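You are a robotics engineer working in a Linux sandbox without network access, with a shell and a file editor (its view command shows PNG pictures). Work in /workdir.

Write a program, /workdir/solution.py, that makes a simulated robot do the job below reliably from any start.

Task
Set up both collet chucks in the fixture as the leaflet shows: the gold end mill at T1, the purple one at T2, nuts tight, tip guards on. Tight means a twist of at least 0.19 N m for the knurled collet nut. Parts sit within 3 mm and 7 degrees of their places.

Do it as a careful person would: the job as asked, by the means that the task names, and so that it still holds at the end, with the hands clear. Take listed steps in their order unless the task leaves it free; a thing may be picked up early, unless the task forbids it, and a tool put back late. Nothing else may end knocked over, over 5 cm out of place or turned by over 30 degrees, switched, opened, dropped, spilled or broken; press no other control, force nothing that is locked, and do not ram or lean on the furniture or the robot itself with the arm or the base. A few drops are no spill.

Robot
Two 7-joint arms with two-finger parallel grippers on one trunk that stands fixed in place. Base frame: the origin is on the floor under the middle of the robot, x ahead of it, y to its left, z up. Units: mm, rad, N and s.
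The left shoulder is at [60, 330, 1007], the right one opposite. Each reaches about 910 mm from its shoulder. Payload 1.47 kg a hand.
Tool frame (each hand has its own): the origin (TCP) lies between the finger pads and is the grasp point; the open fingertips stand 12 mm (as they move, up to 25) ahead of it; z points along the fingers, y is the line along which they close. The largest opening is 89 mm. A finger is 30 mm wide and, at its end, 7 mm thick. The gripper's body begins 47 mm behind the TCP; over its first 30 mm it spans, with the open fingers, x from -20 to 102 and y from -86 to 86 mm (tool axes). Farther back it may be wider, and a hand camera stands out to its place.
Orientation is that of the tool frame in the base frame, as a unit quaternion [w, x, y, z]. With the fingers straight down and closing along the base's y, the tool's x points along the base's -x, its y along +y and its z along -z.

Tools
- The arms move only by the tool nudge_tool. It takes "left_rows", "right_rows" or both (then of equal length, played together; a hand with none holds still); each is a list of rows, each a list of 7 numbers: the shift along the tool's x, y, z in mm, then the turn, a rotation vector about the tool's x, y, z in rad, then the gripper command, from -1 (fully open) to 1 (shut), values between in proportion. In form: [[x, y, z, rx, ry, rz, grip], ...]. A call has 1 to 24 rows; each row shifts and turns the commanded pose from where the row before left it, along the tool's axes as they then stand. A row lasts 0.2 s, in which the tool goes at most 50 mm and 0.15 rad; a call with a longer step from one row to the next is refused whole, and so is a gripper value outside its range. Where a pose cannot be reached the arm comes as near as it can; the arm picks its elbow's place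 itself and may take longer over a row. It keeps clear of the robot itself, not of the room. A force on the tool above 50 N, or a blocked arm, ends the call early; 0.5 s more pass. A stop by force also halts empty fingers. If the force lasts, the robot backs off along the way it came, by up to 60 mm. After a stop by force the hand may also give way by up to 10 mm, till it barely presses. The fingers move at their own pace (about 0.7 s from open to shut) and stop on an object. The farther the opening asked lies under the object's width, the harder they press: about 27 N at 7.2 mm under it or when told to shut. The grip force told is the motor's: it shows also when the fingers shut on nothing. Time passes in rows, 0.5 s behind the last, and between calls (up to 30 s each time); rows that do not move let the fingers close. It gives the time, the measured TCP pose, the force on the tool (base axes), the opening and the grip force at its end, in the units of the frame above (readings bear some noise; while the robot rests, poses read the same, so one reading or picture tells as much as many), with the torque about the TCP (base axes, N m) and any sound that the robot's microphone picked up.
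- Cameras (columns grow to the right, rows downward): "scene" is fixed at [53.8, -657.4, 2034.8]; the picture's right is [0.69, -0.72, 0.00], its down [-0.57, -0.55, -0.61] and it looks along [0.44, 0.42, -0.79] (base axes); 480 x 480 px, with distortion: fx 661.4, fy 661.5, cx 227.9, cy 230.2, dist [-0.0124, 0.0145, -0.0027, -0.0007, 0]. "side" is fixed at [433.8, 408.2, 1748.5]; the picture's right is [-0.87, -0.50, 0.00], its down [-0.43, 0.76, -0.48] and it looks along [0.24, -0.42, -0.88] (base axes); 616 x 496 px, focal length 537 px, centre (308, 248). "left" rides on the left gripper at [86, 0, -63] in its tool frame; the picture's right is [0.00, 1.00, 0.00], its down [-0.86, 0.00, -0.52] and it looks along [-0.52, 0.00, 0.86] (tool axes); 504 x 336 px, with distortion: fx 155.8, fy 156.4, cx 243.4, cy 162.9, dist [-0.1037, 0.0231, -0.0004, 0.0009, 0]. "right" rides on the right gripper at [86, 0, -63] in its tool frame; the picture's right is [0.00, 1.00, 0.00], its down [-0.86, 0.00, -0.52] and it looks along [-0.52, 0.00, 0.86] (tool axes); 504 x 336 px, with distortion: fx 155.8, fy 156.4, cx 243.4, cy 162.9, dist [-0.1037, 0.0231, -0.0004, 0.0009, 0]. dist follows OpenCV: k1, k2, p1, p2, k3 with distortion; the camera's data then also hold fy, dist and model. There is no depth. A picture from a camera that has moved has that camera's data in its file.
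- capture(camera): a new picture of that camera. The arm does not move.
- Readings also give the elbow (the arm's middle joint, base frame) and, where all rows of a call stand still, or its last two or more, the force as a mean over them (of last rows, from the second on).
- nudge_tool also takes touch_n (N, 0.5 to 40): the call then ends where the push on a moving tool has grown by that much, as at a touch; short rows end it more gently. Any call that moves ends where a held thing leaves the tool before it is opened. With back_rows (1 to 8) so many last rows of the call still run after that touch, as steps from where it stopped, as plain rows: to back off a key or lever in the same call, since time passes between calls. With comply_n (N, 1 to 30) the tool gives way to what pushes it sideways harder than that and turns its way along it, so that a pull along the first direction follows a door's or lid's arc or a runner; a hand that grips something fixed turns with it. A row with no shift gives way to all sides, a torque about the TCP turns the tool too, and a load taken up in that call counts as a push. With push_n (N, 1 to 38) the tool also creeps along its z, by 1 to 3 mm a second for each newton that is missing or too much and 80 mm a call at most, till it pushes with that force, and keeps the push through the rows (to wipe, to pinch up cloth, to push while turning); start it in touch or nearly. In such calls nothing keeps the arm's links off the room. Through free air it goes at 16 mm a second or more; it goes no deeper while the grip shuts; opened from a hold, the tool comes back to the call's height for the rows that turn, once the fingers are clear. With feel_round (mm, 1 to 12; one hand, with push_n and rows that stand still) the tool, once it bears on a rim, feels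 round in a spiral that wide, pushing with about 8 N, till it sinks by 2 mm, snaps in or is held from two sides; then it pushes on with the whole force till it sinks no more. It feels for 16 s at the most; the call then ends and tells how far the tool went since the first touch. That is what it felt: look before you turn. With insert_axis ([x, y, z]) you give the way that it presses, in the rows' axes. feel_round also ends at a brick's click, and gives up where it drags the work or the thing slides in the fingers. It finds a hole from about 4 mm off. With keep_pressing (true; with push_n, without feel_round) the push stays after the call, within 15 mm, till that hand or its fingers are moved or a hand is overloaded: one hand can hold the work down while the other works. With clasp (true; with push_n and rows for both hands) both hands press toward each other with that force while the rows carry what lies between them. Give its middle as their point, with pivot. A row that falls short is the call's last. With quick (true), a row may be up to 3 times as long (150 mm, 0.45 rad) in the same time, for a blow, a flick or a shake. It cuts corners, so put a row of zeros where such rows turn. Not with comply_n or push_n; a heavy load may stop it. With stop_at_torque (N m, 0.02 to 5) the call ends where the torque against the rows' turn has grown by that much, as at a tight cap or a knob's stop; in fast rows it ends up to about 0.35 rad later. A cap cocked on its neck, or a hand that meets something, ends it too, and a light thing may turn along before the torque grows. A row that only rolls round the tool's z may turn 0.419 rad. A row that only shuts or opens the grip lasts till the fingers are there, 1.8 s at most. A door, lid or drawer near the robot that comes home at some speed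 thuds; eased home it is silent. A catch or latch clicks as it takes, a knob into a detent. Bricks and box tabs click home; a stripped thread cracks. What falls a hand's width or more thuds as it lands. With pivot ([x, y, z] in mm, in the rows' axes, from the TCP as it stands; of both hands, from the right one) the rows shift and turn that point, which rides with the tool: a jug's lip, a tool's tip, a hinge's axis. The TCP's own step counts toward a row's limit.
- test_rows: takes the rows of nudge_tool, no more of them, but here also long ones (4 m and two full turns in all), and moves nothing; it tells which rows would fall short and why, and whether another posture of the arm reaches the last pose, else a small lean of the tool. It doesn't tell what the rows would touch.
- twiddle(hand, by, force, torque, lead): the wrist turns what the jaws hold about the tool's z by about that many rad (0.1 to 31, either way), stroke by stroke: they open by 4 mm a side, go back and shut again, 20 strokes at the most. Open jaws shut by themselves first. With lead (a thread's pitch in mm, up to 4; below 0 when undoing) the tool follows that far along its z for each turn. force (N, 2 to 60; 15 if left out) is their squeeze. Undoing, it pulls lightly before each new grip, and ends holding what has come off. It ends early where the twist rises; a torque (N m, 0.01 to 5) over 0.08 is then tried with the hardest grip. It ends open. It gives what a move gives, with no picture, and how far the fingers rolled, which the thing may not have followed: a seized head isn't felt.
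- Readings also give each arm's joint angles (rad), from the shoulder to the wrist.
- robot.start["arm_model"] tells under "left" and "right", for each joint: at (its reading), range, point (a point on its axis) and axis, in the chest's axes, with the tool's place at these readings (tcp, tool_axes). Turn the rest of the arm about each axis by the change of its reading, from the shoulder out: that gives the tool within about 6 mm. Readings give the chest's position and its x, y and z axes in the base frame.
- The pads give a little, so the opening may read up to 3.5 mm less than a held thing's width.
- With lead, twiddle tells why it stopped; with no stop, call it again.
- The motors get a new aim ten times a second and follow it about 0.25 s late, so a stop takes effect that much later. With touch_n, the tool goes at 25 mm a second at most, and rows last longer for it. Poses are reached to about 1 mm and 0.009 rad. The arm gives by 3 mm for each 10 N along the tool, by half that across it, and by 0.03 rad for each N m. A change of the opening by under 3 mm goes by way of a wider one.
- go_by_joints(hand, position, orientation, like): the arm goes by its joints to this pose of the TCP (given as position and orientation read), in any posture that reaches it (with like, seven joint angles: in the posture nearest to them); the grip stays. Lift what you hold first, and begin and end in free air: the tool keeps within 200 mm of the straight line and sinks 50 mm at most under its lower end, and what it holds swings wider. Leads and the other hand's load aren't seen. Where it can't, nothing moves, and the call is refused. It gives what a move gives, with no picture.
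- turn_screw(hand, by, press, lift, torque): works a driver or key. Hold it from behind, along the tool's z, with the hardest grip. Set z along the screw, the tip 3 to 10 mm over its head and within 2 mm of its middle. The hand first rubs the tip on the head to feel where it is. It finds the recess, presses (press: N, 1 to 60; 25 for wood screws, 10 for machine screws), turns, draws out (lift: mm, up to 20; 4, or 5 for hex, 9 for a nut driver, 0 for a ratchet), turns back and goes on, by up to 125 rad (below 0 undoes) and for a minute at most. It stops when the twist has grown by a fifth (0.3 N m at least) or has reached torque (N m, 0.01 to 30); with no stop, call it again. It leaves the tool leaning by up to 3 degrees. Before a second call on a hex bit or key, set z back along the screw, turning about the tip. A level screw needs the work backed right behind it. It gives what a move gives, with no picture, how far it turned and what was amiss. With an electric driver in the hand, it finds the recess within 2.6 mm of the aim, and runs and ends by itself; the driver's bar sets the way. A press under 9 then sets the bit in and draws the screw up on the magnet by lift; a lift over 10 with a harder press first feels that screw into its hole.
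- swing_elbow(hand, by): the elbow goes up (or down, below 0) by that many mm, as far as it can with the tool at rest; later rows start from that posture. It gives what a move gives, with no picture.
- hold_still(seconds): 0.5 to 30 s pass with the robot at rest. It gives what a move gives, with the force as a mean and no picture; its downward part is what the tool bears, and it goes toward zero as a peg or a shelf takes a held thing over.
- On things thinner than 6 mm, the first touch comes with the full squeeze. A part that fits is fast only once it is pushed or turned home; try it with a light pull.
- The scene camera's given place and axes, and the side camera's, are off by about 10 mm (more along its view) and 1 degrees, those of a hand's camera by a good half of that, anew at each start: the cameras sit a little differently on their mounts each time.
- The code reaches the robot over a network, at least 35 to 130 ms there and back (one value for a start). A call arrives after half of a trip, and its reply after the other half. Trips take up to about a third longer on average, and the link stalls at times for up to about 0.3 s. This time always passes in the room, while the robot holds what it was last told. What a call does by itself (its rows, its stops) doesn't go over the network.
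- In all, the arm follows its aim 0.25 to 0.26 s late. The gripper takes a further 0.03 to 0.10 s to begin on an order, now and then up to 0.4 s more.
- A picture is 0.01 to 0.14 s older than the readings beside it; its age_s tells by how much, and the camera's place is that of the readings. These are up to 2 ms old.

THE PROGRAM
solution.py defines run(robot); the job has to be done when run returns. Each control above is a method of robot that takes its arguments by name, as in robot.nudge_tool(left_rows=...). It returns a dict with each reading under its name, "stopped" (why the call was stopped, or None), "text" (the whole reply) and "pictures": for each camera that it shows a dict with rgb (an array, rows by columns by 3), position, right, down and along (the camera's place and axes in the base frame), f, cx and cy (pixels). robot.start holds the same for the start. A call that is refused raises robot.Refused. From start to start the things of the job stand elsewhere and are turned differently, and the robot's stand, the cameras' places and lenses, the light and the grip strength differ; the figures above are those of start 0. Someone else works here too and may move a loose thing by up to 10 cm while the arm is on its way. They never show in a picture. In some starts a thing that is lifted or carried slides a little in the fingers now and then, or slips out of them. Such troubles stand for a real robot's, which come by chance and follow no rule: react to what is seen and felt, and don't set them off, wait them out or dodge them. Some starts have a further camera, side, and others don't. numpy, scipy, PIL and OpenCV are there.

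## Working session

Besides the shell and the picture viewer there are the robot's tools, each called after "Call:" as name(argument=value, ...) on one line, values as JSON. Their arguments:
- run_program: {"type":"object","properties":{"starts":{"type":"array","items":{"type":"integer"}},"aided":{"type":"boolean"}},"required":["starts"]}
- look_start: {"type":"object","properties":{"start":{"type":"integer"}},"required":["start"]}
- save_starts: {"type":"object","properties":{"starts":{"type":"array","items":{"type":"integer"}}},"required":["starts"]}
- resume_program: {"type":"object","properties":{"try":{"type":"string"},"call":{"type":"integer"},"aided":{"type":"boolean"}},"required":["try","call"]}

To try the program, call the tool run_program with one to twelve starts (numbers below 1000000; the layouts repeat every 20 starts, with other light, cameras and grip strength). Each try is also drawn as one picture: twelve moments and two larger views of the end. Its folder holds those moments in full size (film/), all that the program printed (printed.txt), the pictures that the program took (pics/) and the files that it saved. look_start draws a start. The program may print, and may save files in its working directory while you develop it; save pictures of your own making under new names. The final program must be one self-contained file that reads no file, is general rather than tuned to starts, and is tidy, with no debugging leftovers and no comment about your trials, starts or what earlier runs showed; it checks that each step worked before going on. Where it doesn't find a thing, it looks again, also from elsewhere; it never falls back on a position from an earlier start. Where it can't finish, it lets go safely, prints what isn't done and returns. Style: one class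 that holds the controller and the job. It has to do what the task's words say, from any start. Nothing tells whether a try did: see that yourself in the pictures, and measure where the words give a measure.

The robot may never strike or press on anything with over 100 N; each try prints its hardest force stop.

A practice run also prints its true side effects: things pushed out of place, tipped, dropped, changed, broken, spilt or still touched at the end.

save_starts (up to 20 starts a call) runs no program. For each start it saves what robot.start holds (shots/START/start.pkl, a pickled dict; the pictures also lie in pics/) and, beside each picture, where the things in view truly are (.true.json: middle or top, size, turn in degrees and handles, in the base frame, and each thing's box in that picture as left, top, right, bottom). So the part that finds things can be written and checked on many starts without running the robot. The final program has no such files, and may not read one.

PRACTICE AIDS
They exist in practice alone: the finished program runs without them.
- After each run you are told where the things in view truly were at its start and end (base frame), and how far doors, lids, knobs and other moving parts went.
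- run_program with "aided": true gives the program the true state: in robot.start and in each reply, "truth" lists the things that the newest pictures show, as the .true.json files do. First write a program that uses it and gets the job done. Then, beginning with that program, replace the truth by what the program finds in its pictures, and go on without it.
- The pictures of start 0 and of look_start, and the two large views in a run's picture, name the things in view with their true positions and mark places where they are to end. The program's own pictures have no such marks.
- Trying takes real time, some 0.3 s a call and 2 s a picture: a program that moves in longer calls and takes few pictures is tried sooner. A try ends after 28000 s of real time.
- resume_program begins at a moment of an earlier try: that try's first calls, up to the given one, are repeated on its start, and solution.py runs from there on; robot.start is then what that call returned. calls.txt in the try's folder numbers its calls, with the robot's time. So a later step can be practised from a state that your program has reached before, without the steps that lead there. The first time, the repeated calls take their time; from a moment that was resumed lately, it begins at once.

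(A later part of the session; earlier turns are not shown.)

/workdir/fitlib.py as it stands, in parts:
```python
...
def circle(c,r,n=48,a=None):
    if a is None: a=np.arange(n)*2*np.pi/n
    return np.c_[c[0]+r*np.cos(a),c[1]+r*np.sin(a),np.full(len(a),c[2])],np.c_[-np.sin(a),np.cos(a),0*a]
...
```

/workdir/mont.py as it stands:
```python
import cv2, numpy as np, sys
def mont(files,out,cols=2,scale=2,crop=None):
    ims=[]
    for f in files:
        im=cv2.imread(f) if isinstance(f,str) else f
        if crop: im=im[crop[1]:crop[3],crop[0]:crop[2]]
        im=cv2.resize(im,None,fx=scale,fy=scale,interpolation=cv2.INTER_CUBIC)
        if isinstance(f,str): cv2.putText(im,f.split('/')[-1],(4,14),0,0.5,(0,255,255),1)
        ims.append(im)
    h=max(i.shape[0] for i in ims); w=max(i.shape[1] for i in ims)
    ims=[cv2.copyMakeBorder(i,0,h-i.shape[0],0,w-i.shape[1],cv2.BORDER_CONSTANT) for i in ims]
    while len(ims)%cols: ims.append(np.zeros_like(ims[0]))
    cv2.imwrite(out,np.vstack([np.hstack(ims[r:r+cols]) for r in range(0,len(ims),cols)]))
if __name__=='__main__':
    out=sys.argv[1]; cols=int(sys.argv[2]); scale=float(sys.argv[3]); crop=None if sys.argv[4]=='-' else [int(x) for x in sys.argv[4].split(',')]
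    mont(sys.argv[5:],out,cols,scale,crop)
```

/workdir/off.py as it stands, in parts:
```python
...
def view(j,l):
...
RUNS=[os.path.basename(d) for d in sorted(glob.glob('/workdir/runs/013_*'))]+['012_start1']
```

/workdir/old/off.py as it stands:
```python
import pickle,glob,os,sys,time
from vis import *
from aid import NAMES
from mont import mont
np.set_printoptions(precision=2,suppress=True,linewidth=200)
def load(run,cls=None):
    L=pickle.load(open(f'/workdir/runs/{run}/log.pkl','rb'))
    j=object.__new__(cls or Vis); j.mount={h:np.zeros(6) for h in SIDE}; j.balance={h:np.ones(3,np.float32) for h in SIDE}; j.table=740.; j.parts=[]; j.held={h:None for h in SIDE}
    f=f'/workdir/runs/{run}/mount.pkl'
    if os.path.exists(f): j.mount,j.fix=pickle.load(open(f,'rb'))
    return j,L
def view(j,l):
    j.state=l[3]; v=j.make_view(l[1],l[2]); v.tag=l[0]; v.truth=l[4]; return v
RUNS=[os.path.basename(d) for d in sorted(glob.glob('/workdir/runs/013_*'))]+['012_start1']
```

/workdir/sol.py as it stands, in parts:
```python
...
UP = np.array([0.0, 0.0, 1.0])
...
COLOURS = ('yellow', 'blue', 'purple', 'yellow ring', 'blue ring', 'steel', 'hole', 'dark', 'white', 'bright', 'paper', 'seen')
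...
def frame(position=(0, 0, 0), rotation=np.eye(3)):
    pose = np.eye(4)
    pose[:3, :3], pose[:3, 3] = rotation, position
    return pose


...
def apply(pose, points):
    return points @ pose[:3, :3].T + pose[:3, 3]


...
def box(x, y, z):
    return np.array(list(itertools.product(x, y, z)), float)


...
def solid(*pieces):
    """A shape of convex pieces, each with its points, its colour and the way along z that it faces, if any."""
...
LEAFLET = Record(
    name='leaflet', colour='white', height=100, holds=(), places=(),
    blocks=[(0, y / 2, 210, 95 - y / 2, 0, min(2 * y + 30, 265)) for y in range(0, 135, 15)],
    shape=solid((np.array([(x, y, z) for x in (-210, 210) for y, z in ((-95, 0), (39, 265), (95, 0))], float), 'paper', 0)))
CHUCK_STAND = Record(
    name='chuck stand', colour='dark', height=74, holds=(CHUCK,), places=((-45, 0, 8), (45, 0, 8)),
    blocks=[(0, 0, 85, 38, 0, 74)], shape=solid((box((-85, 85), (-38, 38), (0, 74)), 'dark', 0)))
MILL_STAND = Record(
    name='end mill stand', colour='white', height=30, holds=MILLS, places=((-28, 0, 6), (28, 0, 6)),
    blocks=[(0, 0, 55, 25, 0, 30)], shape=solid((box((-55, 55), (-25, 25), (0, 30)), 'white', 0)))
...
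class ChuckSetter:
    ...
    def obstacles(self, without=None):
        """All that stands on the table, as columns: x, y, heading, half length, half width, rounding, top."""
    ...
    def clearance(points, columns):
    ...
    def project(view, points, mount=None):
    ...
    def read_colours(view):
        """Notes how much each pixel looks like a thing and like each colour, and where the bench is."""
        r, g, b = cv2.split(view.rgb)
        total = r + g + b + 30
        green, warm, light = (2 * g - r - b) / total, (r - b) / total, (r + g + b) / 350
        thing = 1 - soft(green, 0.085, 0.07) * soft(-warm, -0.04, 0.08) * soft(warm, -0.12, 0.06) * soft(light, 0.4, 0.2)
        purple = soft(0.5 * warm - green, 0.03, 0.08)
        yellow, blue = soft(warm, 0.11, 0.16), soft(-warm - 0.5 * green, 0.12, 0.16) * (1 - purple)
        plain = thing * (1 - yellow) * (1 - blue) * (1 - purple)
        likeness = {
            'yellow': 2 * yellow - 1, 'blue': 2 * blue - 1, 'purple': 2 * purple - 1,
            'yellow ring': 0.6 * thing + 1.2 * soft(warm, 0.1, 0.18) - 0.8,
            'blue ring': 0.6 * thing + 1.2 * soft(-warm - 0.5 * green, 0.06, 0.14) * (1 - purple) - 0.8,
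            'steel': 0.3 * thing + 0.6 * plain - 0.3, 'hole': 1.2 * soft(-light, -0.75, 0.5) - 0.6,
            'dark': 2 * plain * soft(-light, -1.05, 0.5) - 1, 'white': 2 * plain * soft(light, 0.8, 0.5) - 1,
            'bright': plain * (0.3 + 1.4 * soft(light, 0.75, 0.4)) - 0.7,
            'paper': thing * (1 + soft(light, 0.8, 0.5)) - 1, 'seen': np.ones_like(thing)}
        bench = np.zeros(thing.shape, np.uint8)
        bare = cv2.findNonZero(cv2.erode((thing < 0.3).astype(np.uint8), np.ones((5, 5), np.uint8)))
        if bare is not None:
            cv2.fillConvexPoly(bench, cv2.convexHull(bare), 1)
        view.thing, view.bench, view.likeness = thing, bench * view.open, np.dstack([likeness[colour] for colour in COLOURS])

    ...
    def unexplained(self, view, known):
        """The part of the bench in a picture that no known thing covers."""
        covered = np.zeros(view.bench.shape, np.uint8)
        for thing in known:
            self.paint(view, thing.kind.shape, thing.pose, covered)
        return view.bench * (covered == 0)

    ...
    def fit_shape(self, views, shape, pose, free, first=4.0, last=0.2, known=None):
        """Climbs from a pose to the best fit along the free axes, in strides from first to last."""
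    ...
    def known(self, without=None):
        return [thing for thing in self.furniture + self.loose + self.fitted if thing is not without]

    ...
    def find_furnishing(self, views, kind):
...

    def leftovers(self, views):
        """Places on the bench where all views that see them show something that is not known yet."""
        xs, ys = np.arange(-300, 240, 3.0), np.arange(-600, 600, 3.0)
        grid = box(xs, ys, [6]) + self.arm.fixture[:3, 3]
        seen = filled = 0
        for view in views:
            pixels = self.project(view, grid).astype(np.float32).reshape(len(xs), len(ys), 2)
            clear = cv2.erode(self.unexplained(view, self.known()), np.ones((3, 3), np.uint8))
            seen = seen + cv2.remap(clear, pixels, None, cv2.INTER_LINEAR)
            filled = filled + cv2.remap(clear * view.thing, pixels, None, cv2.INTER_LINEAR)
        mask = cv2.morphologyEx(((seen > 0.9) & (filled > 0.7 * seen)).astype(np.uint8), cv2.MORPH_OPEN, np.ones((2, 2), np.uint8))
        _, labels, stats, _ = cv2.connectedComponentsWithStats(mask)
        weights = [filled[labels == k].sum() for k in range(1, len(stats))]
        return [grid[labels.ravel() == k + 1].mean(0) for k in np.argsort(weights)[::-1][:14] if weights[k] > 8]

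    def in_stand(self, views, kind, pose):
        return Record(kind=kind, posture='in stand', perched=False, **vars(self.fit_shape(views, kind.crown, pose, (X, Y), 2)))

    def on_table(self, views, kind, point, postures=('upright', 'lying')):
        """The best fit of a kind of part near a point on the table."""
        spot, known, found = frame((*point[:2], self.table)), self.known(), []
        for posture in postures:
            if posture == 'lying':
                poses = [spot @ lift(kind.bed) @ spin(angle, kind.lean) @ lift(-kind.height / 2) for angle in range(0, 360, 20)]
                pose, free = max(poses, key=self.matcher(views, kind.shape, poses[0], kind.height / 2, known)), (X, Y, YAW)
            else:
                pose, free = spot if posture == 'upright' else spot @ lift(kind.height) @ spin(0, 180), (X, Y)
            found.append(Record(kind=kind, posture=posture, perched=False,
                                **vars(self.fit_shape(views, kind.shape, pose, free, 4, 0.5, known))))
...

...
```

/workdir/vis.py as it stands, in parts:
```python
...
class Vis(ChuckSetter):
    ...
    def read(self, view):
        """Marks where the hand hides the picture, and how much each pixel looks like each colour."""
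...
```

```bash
        return max(found, key=lambda sighting: sighting.score * (1.1 if sighting.posture == 'upright' else 1))

    def accept(self, sightings):
        """Takes the best sightings as the parts that are missing, one for each place. Returns whether there were any."""
        before = len(self.loose)
        for sighting in sorted(sightings, key=lambda sighting: -sighting.score):
            apart = all(np.linalg.norm(self.middle(sighting) - self.middle(part)) > 0.4 * part.kind.height + sighting.kind.radius
                        for part in self.loose[before:])
            if apart and sighting.kind in self.missing() and self.convincing(sighting):
                self.loose.append(sighting)
        return len(self.loose) > before

    @staticmethod
    def middle(part):
        return apply(part.pose, UP * part.kind.height / 2)

    @staticmethod
    def convincing(sighting):
        return sighting.area > 20 and sighting.quality > (0.02 if sighting.kind is MILLS[1] else 0.2)

    def refine(self, part):
        """Measures a loose part anew from where the hand is. Returns the shift in its place."""
        views, before = [self.look()], part.pose
        if part.posture == 'in stand' or part.perched:
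            found = self.fit_shape(views, part.kind.crown, before, (X, Y))
        else:
            found = self.fit_shape(views, part.kind.shape, before, (X, Y, YAW) if part.posture == 'lying' else (X, Y))
        found.kind, shift = part.kind, found.pose @ np.linalg.inv(before)
        if not self.convincing(found) or np.linalg.norm(self.middle(found) - self.middle(part)) > 10:
            raise Setback('the %s is no longer where it was' % part.kind.name)
        part.pose = found.pose
        return shift

    def inspect(self, kind, pose):
        """Looks from two sides for a part that should stand at a pose on a station. Returns where it stands, if it does."""
        top, views = apply(pose, UP * kind.height), []
        for turn in (-38, 38):
            self.travel(self.viewpoint(top, turn, 42, 130))
            views.append(self.look())
        found = max((self.fit_shape(views, kind.crown, lift(height) @ pose, (X, Y, Z), 2) for height in np.linspace(0, kind.entry / 2, 3)),
                    key=lambda sighting: sighting.score)
        found.kind = kind
        return found.pose if self.convincing(found) else None

    # ---------------------------------------------------------------- planning

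    def socket(self, station, arm=None):
        """The middle of the rim of T1 (station 0) or T2 (station 1), as an arm has measured it."""
        return (arm or self.arm).fixture @ frame(((0.5 - station) * SOCKET_SPACING, 0, FIXTURE.height))

    def strain(self, arm, pose):
        """How awkward a tool pose is for an arm; infinite where the wrist is out of reach."""
        axis = pose[:3, 2]
        reach = pose[:3, 3] - 247 * axis - arm.shoulder + np.outer((0, 100), UP)
        across = reach - np.outer(reach @ axis, axis)
        stretch = np.linalg.norm(reach - 76 * across / np.linalg.norm(across, axis=1)[:, None], axis=1).max()
        twist = abs(wrap(heading(pose[:3, 1]) + 90 - self.bearing(pose[:3, 3], arm)))
        if stretch > LONGEST_STRETCH:
            return np.inf
        return (max(stretch - 600, 0) / 20) ** 2 + (twist / 50) ** 2 + max(-arm.side * pose[1, 3], 0) / 40

    def grasps(self, arm, part):
        """Tool poses that would hold a part, each with the cost of its tilt."""
        point = apply(part.pose, UP * part.kind.grip)
        return [(tool_at(point, self.bearing(point, arm) + turn, tilt), (tilt - 24) / 8)
                for tilt in (24, 28, 32, 36, 42) for turn in range(-90, 91, 10)]

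    @staticmethod
    def slope(hold):
        """The tilt that the tool has when the part that it holds is upright."""
        return np.degrees(np.arctan2(hold[0, 2], -hold[2, 2]))

    def placing(self, hold, foot, azimuth, lean=0.0):
        """The tool pose that puts the held part's foot at a point, with the part leaning towards the azimuth."""
        pose = tool_at(foot, azimuth, self.slope(hold) - lean)
        return frame(foot - (pose @ hold)[:3, 3]) @ pose

    def plan(self, part, station):
        """The best arm, grasp and final tool pose for bringing a part to its seat."""
        columns, points, plans = self.obstacles(without=part), self.hand_points(part.kind.width + 20), []
        for arm in self.arms:
            seat = apply(self.socket(station, arm), UP * part.kind.seat)
            for grasp, cost in self.grasps(arm, part):
                place = self.placing(np.linalg.inv(grasp) @ part.pose, seat, self.bearing(seat, arm))
                cost += self.strain(arm, grasp) + self.strain(arm, place)
                room = self.clearance(apply(grasp, points), columns) if np.isfinite(cost) else 0
                if room > 2:
                    plans.append(Record(cost=cost + (max(22 - room, 0) / 6) ** 2, arm=arm, grasp=grasp, place=place))
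        for plan in sorted(plans, key=lambda plan: plan.cost)[:25]:
            self.use(plan.arm)
            if self.in_reach([lift(80) @ plan.grasp, plan.grasp, lift(130) @ plan.grasp, lift(125) @ plan.place, plan.place]):
                return plan
        raise Setback('there is no way to grasp the ' + part.kind.name)

    # ---------------------------------------------------------------- handling

    def check_load(self):
        if self.load and self.gap() < self.load.kind.width - 4:
            raise Setback('the %s slipped out of the fingers' % self.load.kind.name)

    def close_on(self, kind):
        self.set_opening(0)
        if abs(self.gap() - kind.width) > 3:
            self.set_opening(kind.width + 20)
            raise Setback('the fingers missed the ' + kind.name)

    def pick(self, part, grasp):
        """Comes down on a part, measuring it on the way, and grips it."""
        self.travel(self.raised(lift(55) @ grasp))
        grasp = self.refine(part) @ grasp
        self.set_opening(part.kind.width + 20)
        self.go(self.raised(lift(25) @ grasp, self.arm.opening), stride=15)
        grasp = self.refine(part) @ grasp
        self.go(grasp, stride=5, touch_n=10)
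        if np.linalg.norm(apply(self.refine(part), grasp[:3, 3]) - grasp[:3, 3]) > 3:
            raise Setback('the %s is moving' % part.kind.name)
        self.close_on(part.kind)
        part.grasp, part.hold = self.pose(), np.linalg.inv(self.pose()) @ part.pose
        part.hold[1, 3] = 0
        self.load = part

    def release(self):
        """Lets the held part go and draws the hand up."""
        kind, self.load = self.load.kind, None
        self.set_opening(kind.width + 16)
        self.withdraw()

    def withdraw(self):
        self.go(self.raised(lift(20) @ self.arm.aim), stride=15)
        self.set_opening(OPEN)

    def insert(self, station):
        """Lowers the held part onto its station by touch, feeling round for the way in if it meets a rim."""
        part, kind = self.load, self.load.kind
        seat = apply(self.socket(station), UP * kind.seat)
        place = self.placing(part.hold, seat, self.bearing(seat))
        self.travel(lift(kind.entry + 22) @ place)
        self.go(lift(kind.entry + 16) @ place, stride=4)
        self.touch(lift(-8) @ place, 12)
        if self.pose()[2, 3] - place[2, 3] > kind.entered:
            self.play([self.arm.aim] * 2, trust=1, feel_round=4, push_n=10, insert_axis=(-self.arm.aim[2, :3]).tolist())
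            self.check_load()
        if self.pose()[2, 3] - place[2, 3] > kind.entered + 8 * (kind is NUT):
            raise Setback('the %s did not go in' % kind.name)

    def let_go(self):
        """After a setback, puts what the hand still holds back where it was, and draws the hand up."""
        part = self.load
        try:
            if part:
                self.check_load()
                self.travel(lift(self.headroom([part.grasp], self.outline())) @ part.grasp)
                self.touch(lift(-3) @ part.grasp, 8)
        except Setback:
            part.perched = False
        if part:
            self.release()
        else:
            self.withdraw()

    # ------------------------------------------------------------------- steps

    def fit(self, kind, station):
        """Brings a part of this kind to its station, and looks whether it sits there."""
        parts = [part for part in self.loose if part.kind is kind]
        if not parts:
            raise Setback('no %s was found' % kind.name)
        part = min(parts, key=lambda part: np.linalg.norm(self.middle(part) - self.socket(station)[:3, 3]))
        self.pick(part, self.plan(part, station).grasp)
        try:
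            self.insert(station)
            self.release()
        except Setback as setback:
            self.report(setback)
            self.let_go()
        seat = self.socket(station) @ lift(kind.seat)
        pose = self.inspect(kind, seat)
        if pose is None:
            raise Setback('the %s is not on its station' % kind.name)
        part.pose, part.perched = pose, True
        if np.linalg.norm(pose[:3, 3] - seat[:3, 3]) > (12 if kind is CHUCK else 4):
            raise Setback('the %s does not sit right' % kind.name)
        part.station, part.pose = station, seat
        self.loose = [other for other in self.loose if other is not part]
        self.fitted.append(part)

    def take_hold(self, kind, station, height):
        """Grips a fitted part that stands so far over its seat, at the start of a clockwise stroke."""
        point = apply(self.socket(station), UP * (kind.seat + height + kind.grip))
        grasp = tool_at(point, self.bearing(point) + 45, 28)
        self.travel(self.raised(grasp))
        self.set_opening(kind.width + 14)
        self.go(grasp, stride=10)
        self.close_on(kind)

    def stroke(self, station, stride, sink, torque):
        """Turns the gripped part clockwise by a quarter, unless it resists with that torque. Returns whether it did."""
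        return bool(self.play(arc(self.arm.aim, self.socket(station)[:3, 3], -90, stride, sink), trust=0, stop_at_torque=torque))

    def go_back(self, kind, station, height):
        """Opens the fingers, swings them back for the next stroke and grips again."""
        point = apply(self.socket(station), UP * (kind.seat + height + kind.grip))
        self.set_opening(kind.width + 14)
        self.go(*arc(self.arm.aim, point, 90, 7.5)[:-1], tool_at(point, self.bearing(point) + 45, 28), trust=0.4)
        self.close_on(kind)

    def twist(self, station):
        """The torque with which the gripped part resists being turned clockwise."""
        lever = (self.pose()[:3, 3] - self.socket(station)[:3, 3]) / 1000
        return self.reading('moment')[2] + np.cross(lever, self.reading('wrist_force'))[2]

    def use_nearest(self, station):
        self.use(min(self.arms, key=lambda arm: np.linalg.norm(self.socket(station)[:3, 3] - arm.shoulder)))

    def chuck_height(self, station):
        seat = self.socket(station) @ lift(CHUCK.seat)
        pose = self.inspect(CHUCK, seat)
        if pose is None:
            raise Setback('the chuck is not in its socket')
        return pose[2, 3] - seat[2, 3]

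    def key_in(self, station):
        """Turns a chuck under a light push until its slots drop over the socket's keys."""
        self.use_nearest(station)
        self.take_hold(CHUCK, station, 4)
        for _ in range(3):
            self.go(lift(-2.5) @ self.arm.aim, trust=0)
            if self.stroke(station, 2, 0, 0.35):
                self.play(arc(self.arm.aim, self.socket(station)[:3, 3], 1.5, 1), trust=0)
                self.touch(lift(-10) @ self.arm.aim, 12)
                break
            self.go_back(CHUCK, station, 4)
        self.set_opening(CHUCK.width + 16)
        self.withdraw()
        if self.chuck_height(station) > 2.5:
            raise Setback('the chuck did not drop onto its keys')

    def tighten(self, station):
        """Runs a nut down stroke by stroke, then turns it on in small steps until the twist shows it tight."""
        self.use_nearest(station)
        self.take_hold(NUT, station, 0)
        for quarter in range(1, 4 * NUT_TURNS + 7):
            if self.stroke(station, 4, NUT_PITCH / 4, 0.2):
                break
            self.go_back(NUT, station, -NUT_PITCH * min(quarter / 4, NUT_TURNS))
        for _ in range(20):
            self.play(arc(self.arm.aim, self.socket(station)[:3, 3], -0.7, 1) * 4, trust=0)
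            if self.twist(station) > NUT_TWIST:
                break
        else:
            raise Setback('the nut did not get tight')
        self.set_opening(NUT.width + 14)
        self.withdraw()

    # ----------------------------------------------------------------- the job

    @staticmethod
    def report(text):
        print(text)

    def persist(self, step, *arguments):
        """Tries a step until it works, looking over the bench again after each setback. Returns whether it did."""
        for turn in (0, 25, -25, 0, 40, -40, 0):
            try:
                step(*arguments)
                return True
            except (Setback, self.robot.Refused) as setback:
                self.report(setback)
                self.let_go()
                self.survey(turn)
        return False

    def run(self):
        steps = [step for station in (1, 0) for step in (('chuck', self.fit, CHUCK, station), ('chuck keyed', self.key_in, station))]
        steps += [(kinds[station].name, self.fit, kinds[station], station) for kinds in (COLLETS, MILLS) for station in (0, 1)]
        steps += [step for station in (1, 0) for step in (('nut', self.fit, NUT, station), ('nut tight', self.tighten, station))]
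        steps += [(GUARDS[station].name, self.fit, GUARDS[station], station) for station in (0, 1)]
        undone = list(steps)
        try:
            self.get_bearings()
            self.survey()
            given_up = set()
            for step in steps:
                if step[-1] not in given_up and self.persist(*step[1:]):
                    undone.remove(step)
                else:
                    given_up.add(step[-1])
            self.park()
        except (Setback, self.robot.Refused) as setback:
            self.report(setback)
        for name, *_, station in undone:
            print('Not done at T%d: %s' % (station + 1, name))


def run(robot):
    ChuckSetter(robot).run()
E
cat > off.py <<'E'
import pickle,glob,os,sys,time,importlib
from sol import *
import sol
from mont import mont
np.set_printoptions(precision=2,suppress=True,linewidth=200)
NAMES={'collet chuck':CHUCK,'knurled collet nut':NUT,'yellow ringed collet':COLLETS[0],'blue ringed collet':COLLETS[1],'gold coated end mill':MILLS[0],'purple coated end mill':MILLS[1],'yellow tip guard':GUARDS[0],'blue tip guard':GUARDS[1]}
class Fake:
    start={'chest position':[0,0,1007.],'arm_model':{'left':{'point':[[60,330,0]]},'right':{'point':[[60,-330,0]]}}}
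    Refused=KeyError
    def capture(s,camera): return {'pictures':{camera:s.pic}}
def load(run,cls=None,calibrated=True):
    L=pickle.load(open(f'/workdir/runs/{run}/log.pkl','rb')); j=(cls or ChuckSetter)(Fake())
    f=f'/workdir/runs/{run}/mount.pkl'
    if calibrated and os.path.exists(f):
        m,fx=pickle.load(open(f,'rb'))
        for a in j.arms:
            a.mount=m[a.name]; x=fx[a.name]; a.fixture=x if np.ndim(x)==2 else frame(x[:3]-84*UP)@spin(x[3])
        j.furniture=[Record(kind=FIXTURE,pose=j.arms[0].fixture)]
    return j,L
def view(j,l):
    j.state=l[3]; j.arm=[a for a in j.arms if a.name==l[1]][0]; j.robot.pic=l[2]; v=ChuckSetter.look(j); v.tag=l[0]; v.truth=l[4]; return v
def truths(L,name):
    return list({tuple(t['centre']):t for l in L for t in (l[4] or []) if t['name']==name}.values())
def stock_errors(j,L):
    o=[]
    for t in j.furniture[1:]:
        n='collet chuck leaflet' if t.kind is LEAFLET else t.kind.name; u=truths(L,n)[-1]
        o.append('%s %.0f/%.0f'%(t.kind.name[:5],np.hypot(*(t.pose[:3,3]-u['centre'])[:2]),wrap(2*(heading(t.pose[:3,0])-u['yaw']))/2))
    for p in j.loose:
        n=[k for k,v in NAMES.items() if v is p.kind][0]; e=min([np.linalg.norm(j.middle(p)-u['centre']) for u in truths(L,n)] or [999])
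        o.append('%s%s %.1f q%.2f'%(''.join(w[0] for w in p.kind.name.split()),'' if p.posture in('upright','in stand') else '!'+p.posture,e,p.quality))
    return ' '.join(o)+(' MISSING %s'%[k.name for k in j.missing()] if j.missing() else '')
RUNS=[os.path.basename(d) for d in sorted(glob.glob('/workdir/runs/013_*'))]+['012_start1']
E
cat > t1.py <<'E'
from off import *
for run in RUNS:
    t0=time.time(); j,L=load(run,calibrated=False)
    f=j.find_fixture([view(j,L[k]) for k in (0,7)]); o='%s %.0f'%((f[:3,3]-[723.5,-54.8,740]).round(),heading(f[:3,0])) if f is not None else 'NONE'
    t1=time.time()
    j,L=load(run); j.take_stock([view(j,L[k]) for k in (1,2,8,9)])
    print(run[9:],o,stock_errors(j,L[:14]),'%.0fs %.0fs'%(t1-t0,time.time()-t1),flush=True)
E
OMP_NUM_THREADS=1 python3 t1.py
```

```text
0 [1. 5. 6.] 90 leafl 2/0 chuck 4/-2 end m 3/-1 c 0.6 q0.72 c 1.6 q0.82 gem 0.6 q0.53 n 1.0 q0.63 n 1.8 q0.64 btg 1.2 q0.71 ytg 0.9 q0.75 yc 1.0 q0.20 pem!lying 302.2 q0.39 bc!lying 495.5 q0.36 1s 8s
10 [ -0.   2. -12.] 90 leafl 4/0 chuck 3/-1 end m 3/0 c 1.8 q0.74 c 1.4 q0.68 gem 0.9 q0.45 n 1.3 q0.60 n 1.2 q0.60 btg 1.1 q0.67 ytg 0.9 q0.77 bc 1.0 q0.22 MISSING ['yellow collet', 'purple end mill'] 1s 7s
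11 [2. 1. 8.] 94 leafl 4/0 chuck 5/-2 end m 1/1 c 1.5 q0.71 c 0.9 q0.67 gem 0.5 q0.38 n 0.7 q0.67 n 1.4 q0.53 ytg 1.0 q0.75 btg 1.3 q0.65 pem!lying 516.3 q0.08 yc!lying 178.3 q0.45 MISSING ['blue collet'] 0s 8s
12 [-1.  2. -5.] 96 leafl 4/-0 chuck 4/-1 end m 4/0 c 0.9 q0.73 c 1.6 q0.69 gem 0.9 q0.40 n 0.7 q0.69 n 0.8 q0.68 btg 1.1 q0.67 ytg 0.8 q0.73 bc 0.6 q0.29 yc 0.6 q0.27 pem!lying 510.1 q0.19 0s 6s
13 [ 2.  4. -1.] 91 leafl 5/-0 chuck 3/-0 end m 2/-0 c 1.4 q0.71 c 1.6 q0.68 gem 0.8 q0.52 n 1.2 q0.64 n 0.7 q0.61 btg 1.2 q0.77 ytg 1.5 q0.80 bc 0.9 q0.26 yc 0.9 q0.20 pem!lying 530.2 q0.10 0s 6s
2 [1. 3. 3.] 90 leafl 3/0 chuck 4/-0 end m 1/1 c 2.8 q0.69 c 2.9 q0.76 gem 0.7 q0.51 n 0.6 q0.67 n 0.5 q0.69 btg 1.0 q0.67 ytg 1.0 q0.67 bc 1.1 q0.29 yc 0.7 q0.22 pem!lying 607.3 q0.14 0s 8s
4 [ 1. -7. -5.] 90 leafl 2/-1 chuck 4/-1 end m 1/-0 c 1.7 q0.72 c 1.9 q0.73 gem 1.5 q0.44 n 1.3 q0.66 n 1.4 q0.63 btg 0.9 q0.67 ytg 1.1 q0.70 bc 0.8 q0.23 pem!lying 574.1 q0.08 MISSING ['yellow collet'] 1s 7s
5 [  1.   9. -14.] 90 leafl 4/0 chuck 4/-1 end m 3/0 c 1.1 q0.73 c 1.0 q0.71 gem 0.8 q0.51 n 0.9 q0.72 n 1.5 q0.64 btg 0.8 q0.69 ytg 1.0 q0.75 bc 1.1 q0.27 yc 0.9 q0.22 pem!lying 442.6 q0.20 0s 6s
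6 [ 2. -1. -2.] 90 leafl 3/-0 chuck 3/-2 end m 1/-1 c 2.3 q0.72 c 1.9 q0.67 gem 1.0 q0.42 n 0.8 q0.66 n 0.7 q0.59 ytg 1.5 q0.70 btg 1.5 q0.60 yc 0.7 q0.21 pem!lying 428.6 q0.20 MISSING ['blue collet'] 0s 6s
7 [ 1.  3. -3.] 90 leafl 4/-0 chuck 5/-1 end m 3/-1 c 1.3 q0.71 c 1.7 q0.68 gem 1.0 q0.39 n 0.6 q0.68 n 1.3 q0.61 ytg 1.3 q0.71 btg 1.7 q0.64 pem!lying 702.4 q0.37 MISSING ['yellow collet', 'blue collet'] 1s 6s
8 [ 1. 11.  4.] 91 leafl 3/-0 chuck 5/-2 end m 2/-0 c 2.0 q0.70 c 1.2 q0.67 gem 1.3 q0.53 n 1.0 q0.65 n 1.1 q0.61 btg 1.2 q0.64 ytg 1.1 q0.67 yc 1.2 q0.26 pem!lying 585.1 q0.13 bc!lying 462.8 q0.38 1s 5s
9 [  2.   7. -12.] 94 leafl 3/0 chuck 3/1 end m 1/-1 c 1.7 q0.71 c 1.3 q0.66 n 1.0 q0.53 n 1.2 q0.57 ytg 1.2 q0.62 btg 1.3 q0.50 yc!lying 417.7 q0.44 pem!lying 683.3 q0.12 gem!lying 365.4 q0.50 bc!lying 569.1 q0.44 1s 6s
1 [  2.   2. -10.] 97 leafl 4/-0 chuck 2/2 end m 3/-1 c 3.1 q0.68 c 2.5 q0.63 gem 1.9 q0.41 n 1.4 q0.54 n 1.8 q0.60 btg 2.9 q0.63 ytg 1.9 q0.69 yc 1.9 q0.22 pem!lying 533.3 q0.16 bc!lying 281.2 q0.36 0s 7s
```

```bash
cd /workdir; cat > t2.py <<'E'
from off import *
ims=[]
for run in RUNS[:8]:
    j,L=load(run)
    row=[]
    for name,k in (('purple coated end mill',8),('purple coated end mill',9),('yellow ringed collet',8),('blue ringed collet',8)):
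        v=view(j,L[k]); t=truths(L[:14],name)[0]; u=j.project(v,np.array([t['centre']])+[0,0,10 if 'mill' in name else 0])[0].astype(int)
        P=lambda a:np.pad(a,((20,20),(20,20))+((0,0),)*(a.ndim-2))[u[1]:u[1]+40,u[0]:u[0]+40]
        c=P(v.rgb).clip(0,255).astype(np.uint8)[...,::-1]
        col={'p':'purple','y':'yellow ring','b':'blue ring'}[name[0]]
        m=cv2.cvtColor((P(v.likeness[...,COLOURS.index(col)])*127+127).clip(0,255).astype(np.uint8),cv2.COLOR_GRAY2BGR)
        row+=[c,m]
    ims+=row
mont(ims,'v/a.png',8,4)
E
OMP_NUM_THREADS=1 python3 t2.py
```

```text
(no output)
```

View /workdir/v/a.png

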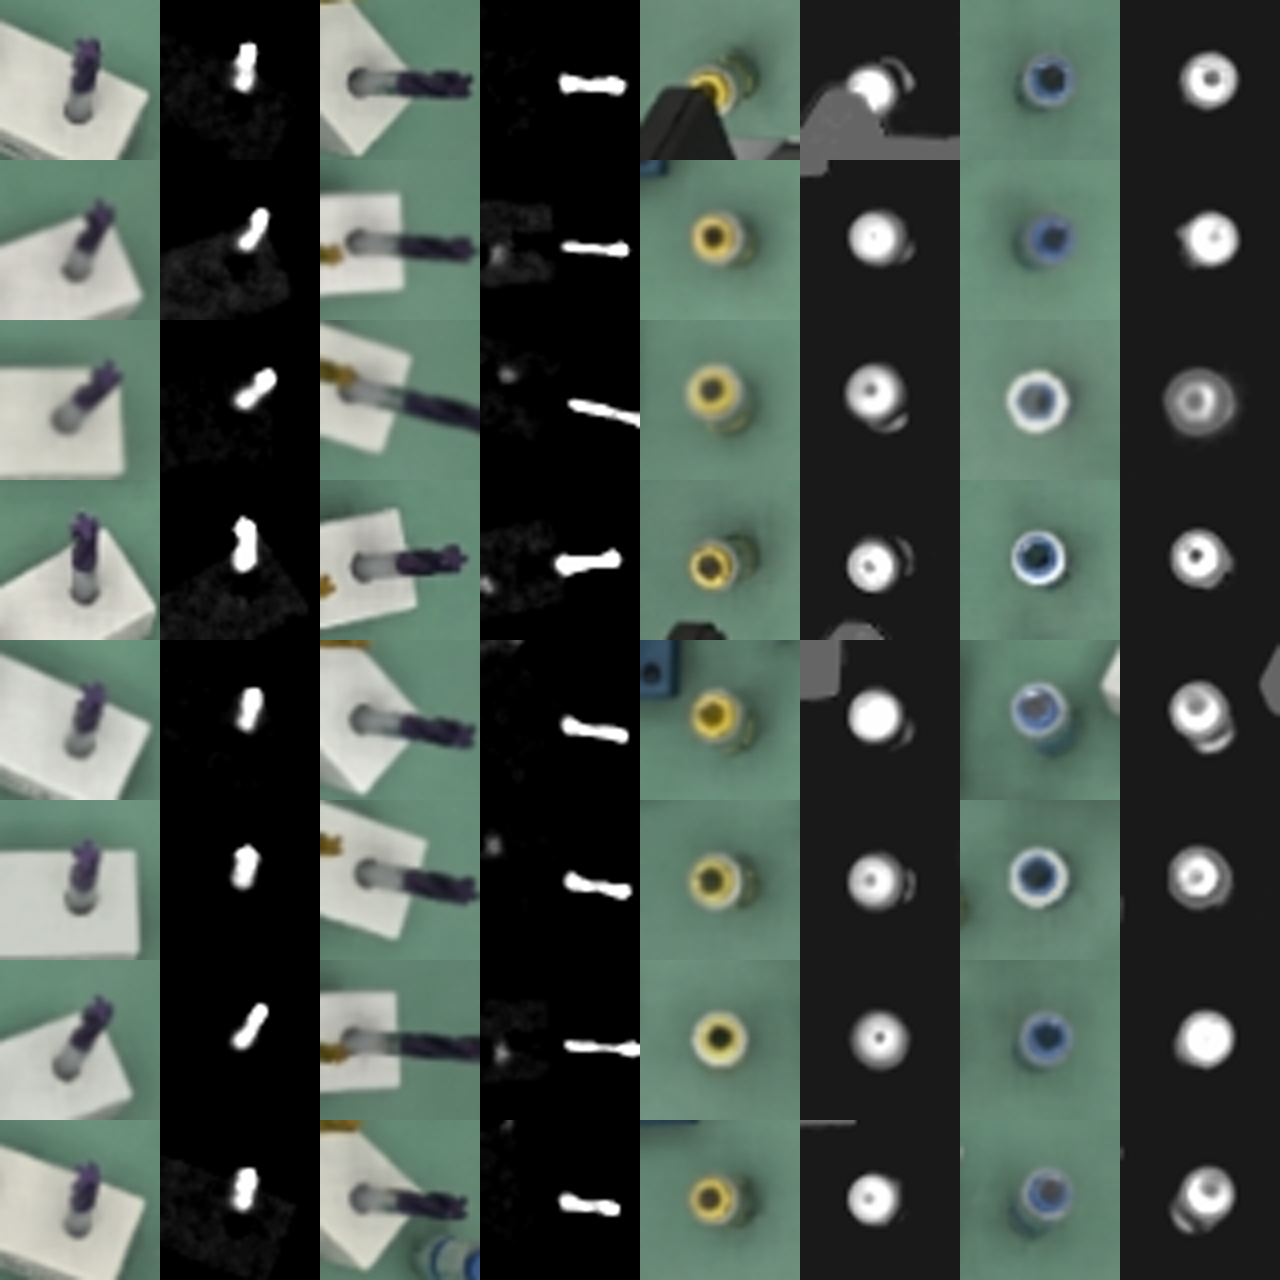

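```bash
cd /workdir; sed -i "s/'purple': 2 \* purple - 1,/'purple': 1.6 * purple - 0.3,/; s/(0.02 if sighting.kind is MILLS\[1\] else 0.2)/0.13/" sol.py; cat > t3.py <<'E'
from off import *
ims=[]
for run in (RUNS[0],RUNS[9],RUNS[11]):
    j,L=load(run); V=[view(j,L[k]) for k in (1,2,8,9)]
    for kind in (LEAFLET, CHUCK_STAND, MILL_STAND): j.find_furnishing(V, kind)
    j.accept([j.in_stand(V, kind, stand.pose @ frame(place)) for stand in j.furniture[1:] for place in stand.kind.places for kind in stand.kind.holds])
    P=np.array(j.leftovers(V)); print(run,P[:,:2].round().tolist(),[(p.kind.name,round(p.quality,2)) for p in j.loose])
    for v in (V[0],V[1],V[2]):
        im=(v.rgb*(0.45+0.55*j.unexplained(v,j.known()))[...,None]).clip(0,255).astype(np.uint8)[...,::-1].copy()
        for u in j.project(v,P): cv2.circle(im,tuple(u.astype(int).tolist()),9,(0,0,255),1)
        ims.append(im)
mont(ims,'v/a.png',3,1)
E
OMP_NUM_THREADS=1 python3 t3.py
```

```text
013_start0 [[586.0, 106.0], [579.0, 285.0], [577.0, -360.0], [637.0, -162.0], [912.0, 30.0], [651.0, -373.0], [907.0, -84.0], [654.0, -393.0], [511.0, -159.0]] [('chuck', np.float32(0.72)), ('chuck', np.float32(0.82)), ('purple end mill', np.float32(0.48)), ('gold end mill', np.float32(0.53))]
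013_start7 [[541.0, 46.0], [583.0, 282.0], [571.0, -376.0], [609.0, -308.0], [607.0, -203.0]] [('chuck', np.float32(0.71)), ('chuck', np.float32(0.68)), ('purple end mill', np.float32(0.28)), ('gold end mill', np.float32(0.39))]
013_start9 [[575.0, 180.0], [538.0, 279.0], [656.0, -291.0], [880.0, 67.0], [624.0, -232.0], [575.0, -213.0], [716.0, -432.0]] [('chuck', np.float32(0.71)), ('chuck', np.float32(0.66)), ('gold end mill', np.float32(0.17))]
```

View /workdir/v/a.png

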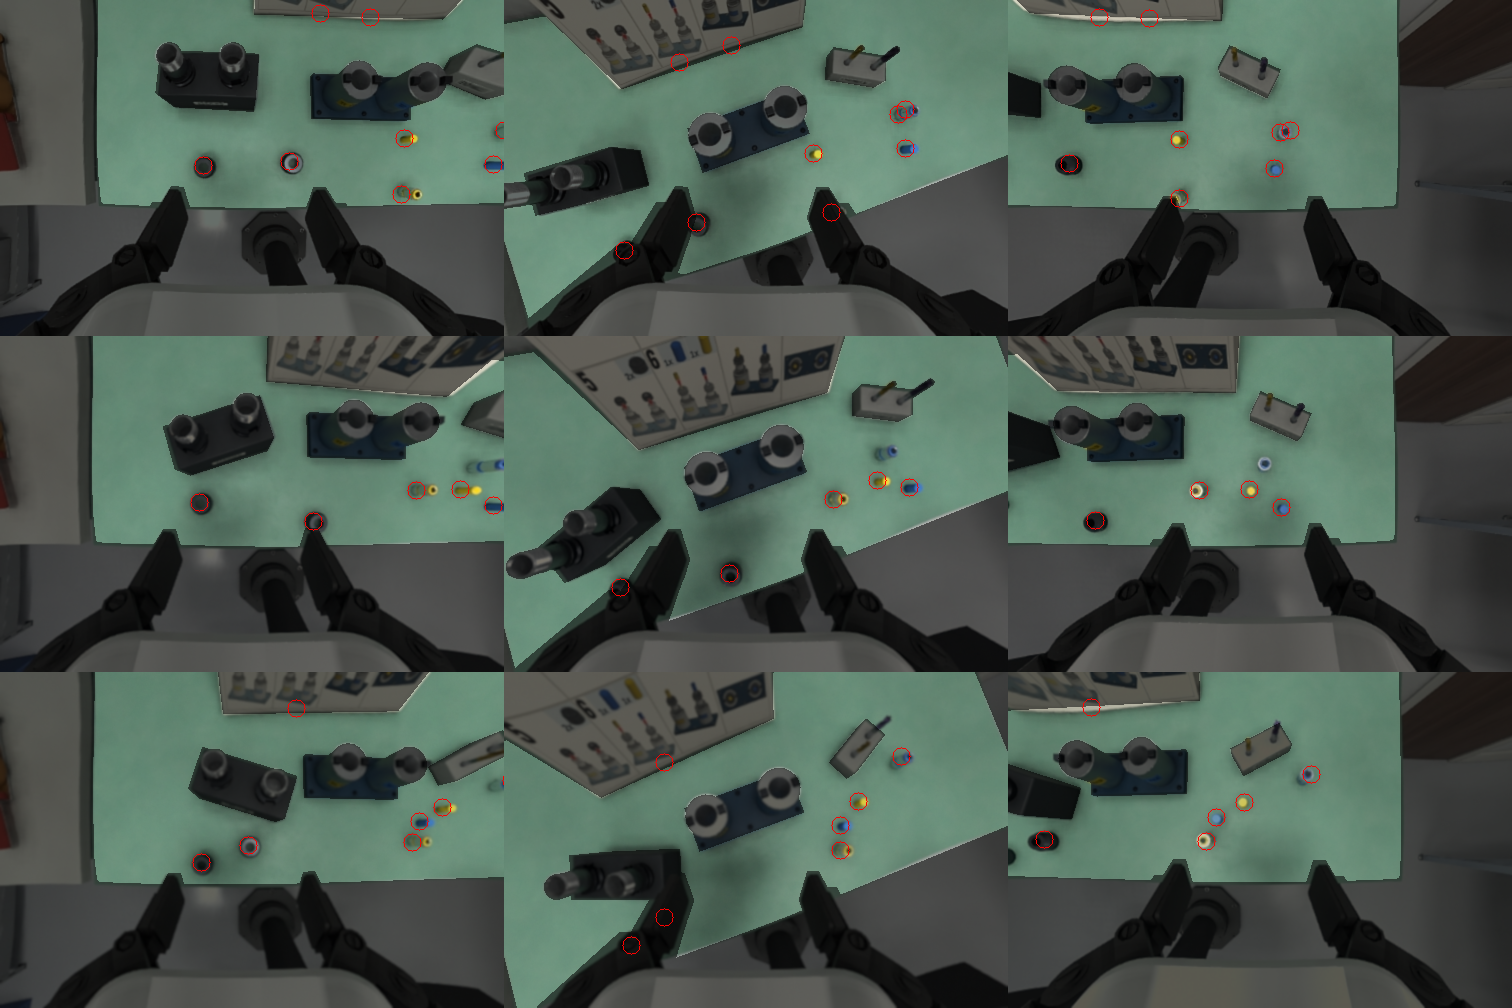

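```bash
cd /workdir; python3 - <<'E'
s=open('sol.py').read()
def rep(a,b,n=1):
    global s
    assert s.count(a)==n,(a,s.count(a)); s=s.replace(a,b)
rep("""    shape=solid((np.array([(x, y, z) for x in (-210, 210) for y, z in ((-95, 0), (39, 265), (95, 0))], float), 'paper', 0)))""",
"""    shape=solid(*[(np.array([(x + end, y, z) for end in (0, 70) for y, z in ((-95, 0), (39, 265), (95, 0))], float), 'paper', 0)
                  for x in range(-210, 210, 70)]))""")
a=s.index("    def leftovers"); b=s.index("    def in_stand")
s=s[:a]+'''    def leftovers(self, views):
        """Places on the bench where the views agree on something that is not known yet."""
        xs, ys = np.arange(-300, 240, 3.0), np.arange(-600, 600, 3.0)
        clear = [cv2.erode(self.unexplained(view, self.known()), np.ones((3, 3), np.uint8)) for view in views]
        weight = 0
        for height in (33, 18, 5):
            grid, seen, filled = box(xs, ys, [height]) + self.arm.fixture[:3, 3], 0, 0
            for view, counts in zip(views, clear):
                pixels = self.project(view, grid).astype(np.float32).reshape(len(xs), len(ys), 2)
                seen = seen + cv2.remap(counts, pixels, None, cv2.INTER_LINEAR)
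                filled = filled + cv2.remap(counts * view.thing, pixels, None, cv2.INTER_LINEAR)
            weight = np.maximum(weight, filled * (filled > 0.7 * seen) * (seen > (0.9 if height < 10 else 1.9)))
        count, labels = cv2.connectedComponents(cv2.morphologyEx((weight > 0).astype(np.uint8), cv2.MORPH_OPEN, np.ones((2, 2), np.uint8)))
        patches = sorted((weight.ravel() * (labels.ravel() == k) for k in range(1, count)), key=np.sum, reverse=True)
        points, columns = [np.average(grid, 0, patch) for patch in patches if patch.sum() > 8], self.obstacles()
        return [point for point in points if self.clearance(point[None], columns) > 3][:14]

    def best_views(self, views, point, known=()):
        """The two nearest views in which a point is not hidden."""
        def rank(view):
            pixel = self.project(view, point[None])[None].astype(np.float32)
            hidden = cv2.remap(self.unexplained(view, known), pixel, None, cv2.INTER_LINEAR)[0, 0] < 0.5
            return hidden, np.linalg.norm(view.camera[:3, 3] - point)
        return sorted(views, key=rank)[:2]

'''+s[b:]
rep("""        return Record(kind=kind, posture='in stand', perched=False, **vars(self.fit_shape(views, kind.crown, pose, (X, Y), 2)))""",
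"""        found = self.fit_shape(self.best_views(views, apply(pose, UP * kind.height)), kind.crown, pose, (X, Y), 2)
        return Record(kind=kind, posture='in stand', perched=False, **vars(found))""")
rep("""        for posture in postures:
            if posture == 'lying':""","""        views = self.best_views(views, point, known)
        for posture in postures:
            if posture == 'lying':""")
open('sol.py','w').write(s)
E
OMP_NUM_THREADS=1 python3 t1.py
```

```text
0 [1. 5. 6.] 90 leafl 2/0 chuck 4/-2 end m 3/-1 c 1.0 q0.71 c 1.0 q0.82 pem 1.3 q0.52 gem 1.1 q0.60 n 1.3 q0.65 n 0.9 q0.53 btg 0.6 q0.72 ytg 1.3 q0.74 bc 1.3 q0.28 yc 1.2 q0.26 0s 4s
10 [ -0.   2. -12.] 90 leafl 2/0 chuck 4/-1 end m 3/0 c 1.8 q0.75 c 1.9 q0.72 pem 2.0 q0.35 gem 1.1 q0.40 n 1.4 q0.63 n 1.5 q0.61 ytg 0.7 q0.80 btg 0.6 q0.70 bc 0.9 q0.28 yc 1.1 q0.30 1s 4s
11 [2. 1. 8.] 94 leafl 2/-0 chuck 5/-2 end m 1/1 c 2.6 q0.72 c 0.8 q0.67 pem 1.7 q0.37 gem 0.7 q0.45 n 0.5 q0.68 n 2.2 q0.50 btg 1.1 q0.67 ytg 1.0 q0.75 yc 1.0 q0.28 bc!lying 4.6 q0.24 0s 5s
12 [-1.  2. -5.] 96 leafl 3/-0 chuck 4/-1 end m 4/0 c 0.6 q0.69 c 1.1 q0.68 pem 0.7 q0.67 gem 0.9 q0.61 n 0.7 q0.64 n 0.9 q0.63 btg 0.5 q0.75 yc 0.6 q0.36 bc 0.5 q0.37 ytg 0.3 q0.71 0s 4s
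13 [ 2.  4. -1.] 91 leafl 2/-0 chuck 3/-0 end m 2/-0 c 0.8 q0.70 c 1.0 q0.67 pem 1.4 q0.44 gem 1.4 q0.53 n 1.0 q0.62 n 1.0 q0.60 btg 1.4 q0.78 ytg 1.4 q0.79 bc 0.7 q0.28 yc 1.0 q0.25 0s 4s
2 [1. 3. 3.] 90 leafl 3/0 chuck 4/-0 end m 1/1 c 2.6 q0.66 c 2.9 q0.76 pem 1.0 q0.45 gem 1.0 q0.45 n 1.2 q0.70 n 0.5 q0.67 btg 1.1 q0.66 bc 0.7 q0.33 ytg 1.0 q0.68 yc 0.9 q0.30 0s 3s
4 [ 1. -7. -5.] 90 leafl 1/-0 chuck 4/-1 end m 1/-0 c 1.7 q0.72 c 2.1 q0.73 pem 2.5 q0.31 gem 0.9 q0.44 n 1.4 q0.66 n 1.3 q0.61 btg 1.2 q0.70 bc 1.1 q0.32 ytg 1.1 q0.69 yc 1.5 q0.31 0s 4s
5 [  1.   9. -14.] 90 leafl 2/-0 chuck 4/-1 end m 3/0 c 1.1 q0.71 c 1.0 q0.69 pem 1.1 q0.48 gem 0.8 q0.55 n 1.0 q0.74 n 0.8 q0.64 btg 0.7 q0.70 ytg 0.5 q0.75 bc 2.3 q0.27 yc 0.8 q0.28 0s 3s
6 [ 2. -1. -2.] 90 leafl 3/-0 chuck 3/-2 end m 1/-1 c 1.9 q0.74 c 1.7 q0.68 pem 2.3 q0.49 gem 0.7 q0.48 n 1.9 q0.70 n 0.9 q0.60 btg 1.7 q0.73 yc 0.7 q0.30 bc 0.9 q0.23 ytg 1.2 q0.79 0s 4s
7 [ 1.  3. -3.] 90 leafl 2/0 chuck 5/-1 end m 3/-1 c 1.3 q0.70 c 1.8 q0.68 pem 2.9 q0.38 gem 1.1 q0.49 n 0.6 q0.70 n 1.3 q0.60 btg 1.4 q0.66 ytg 1.3 q0.75 bc 0.8 q0.31 yc 1.2 q0.24 0s 4s
8 [ 1. 11.  4.] 91 leafl 1/-0 chuck 5/-2 end m 2/-0 c 2.6 q0.67 c 1.2 q0.64 pem 2.6 q0.43 gem 1.3 q0.59 n 0.7 q0.63 n 0.5 q0.61 btg 0.9 q0.66 yc 0.7 q0.35 ytg 1.7 q0.68 bc 1.5 q0.26 1s 4s
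9 [  2.   7. -12.] 94 leafl 1/0 chuck 3/1 end m 1/-1 c 1.0 q0.70 c 0.7 q0.68 gem 1.2 q0.34 pem 3.0 q0.17 n 0.8 q0.55 n 1.7 q0.48 ytg 1.3 q0.69 btg 1.3 q0.47 bc 0.8 q0.20 yc 1.4 q0.23 1s 3s
1 [  2.   2. -10.] 97 leafl 1/-0 chuck 2/2 end m 3/-1 c 2.9 q0.63 c 2.5 q0.55 pem 2.1 q0.27 gem 1.4 q0.38 n 1.3 q0.60 n 1.6 q0.54 btg 2.5 q0.72 ytg 2.0 q0.73 yc 1.5 q0.28 bc!lying 4.0 q0.25 0s 4s
```

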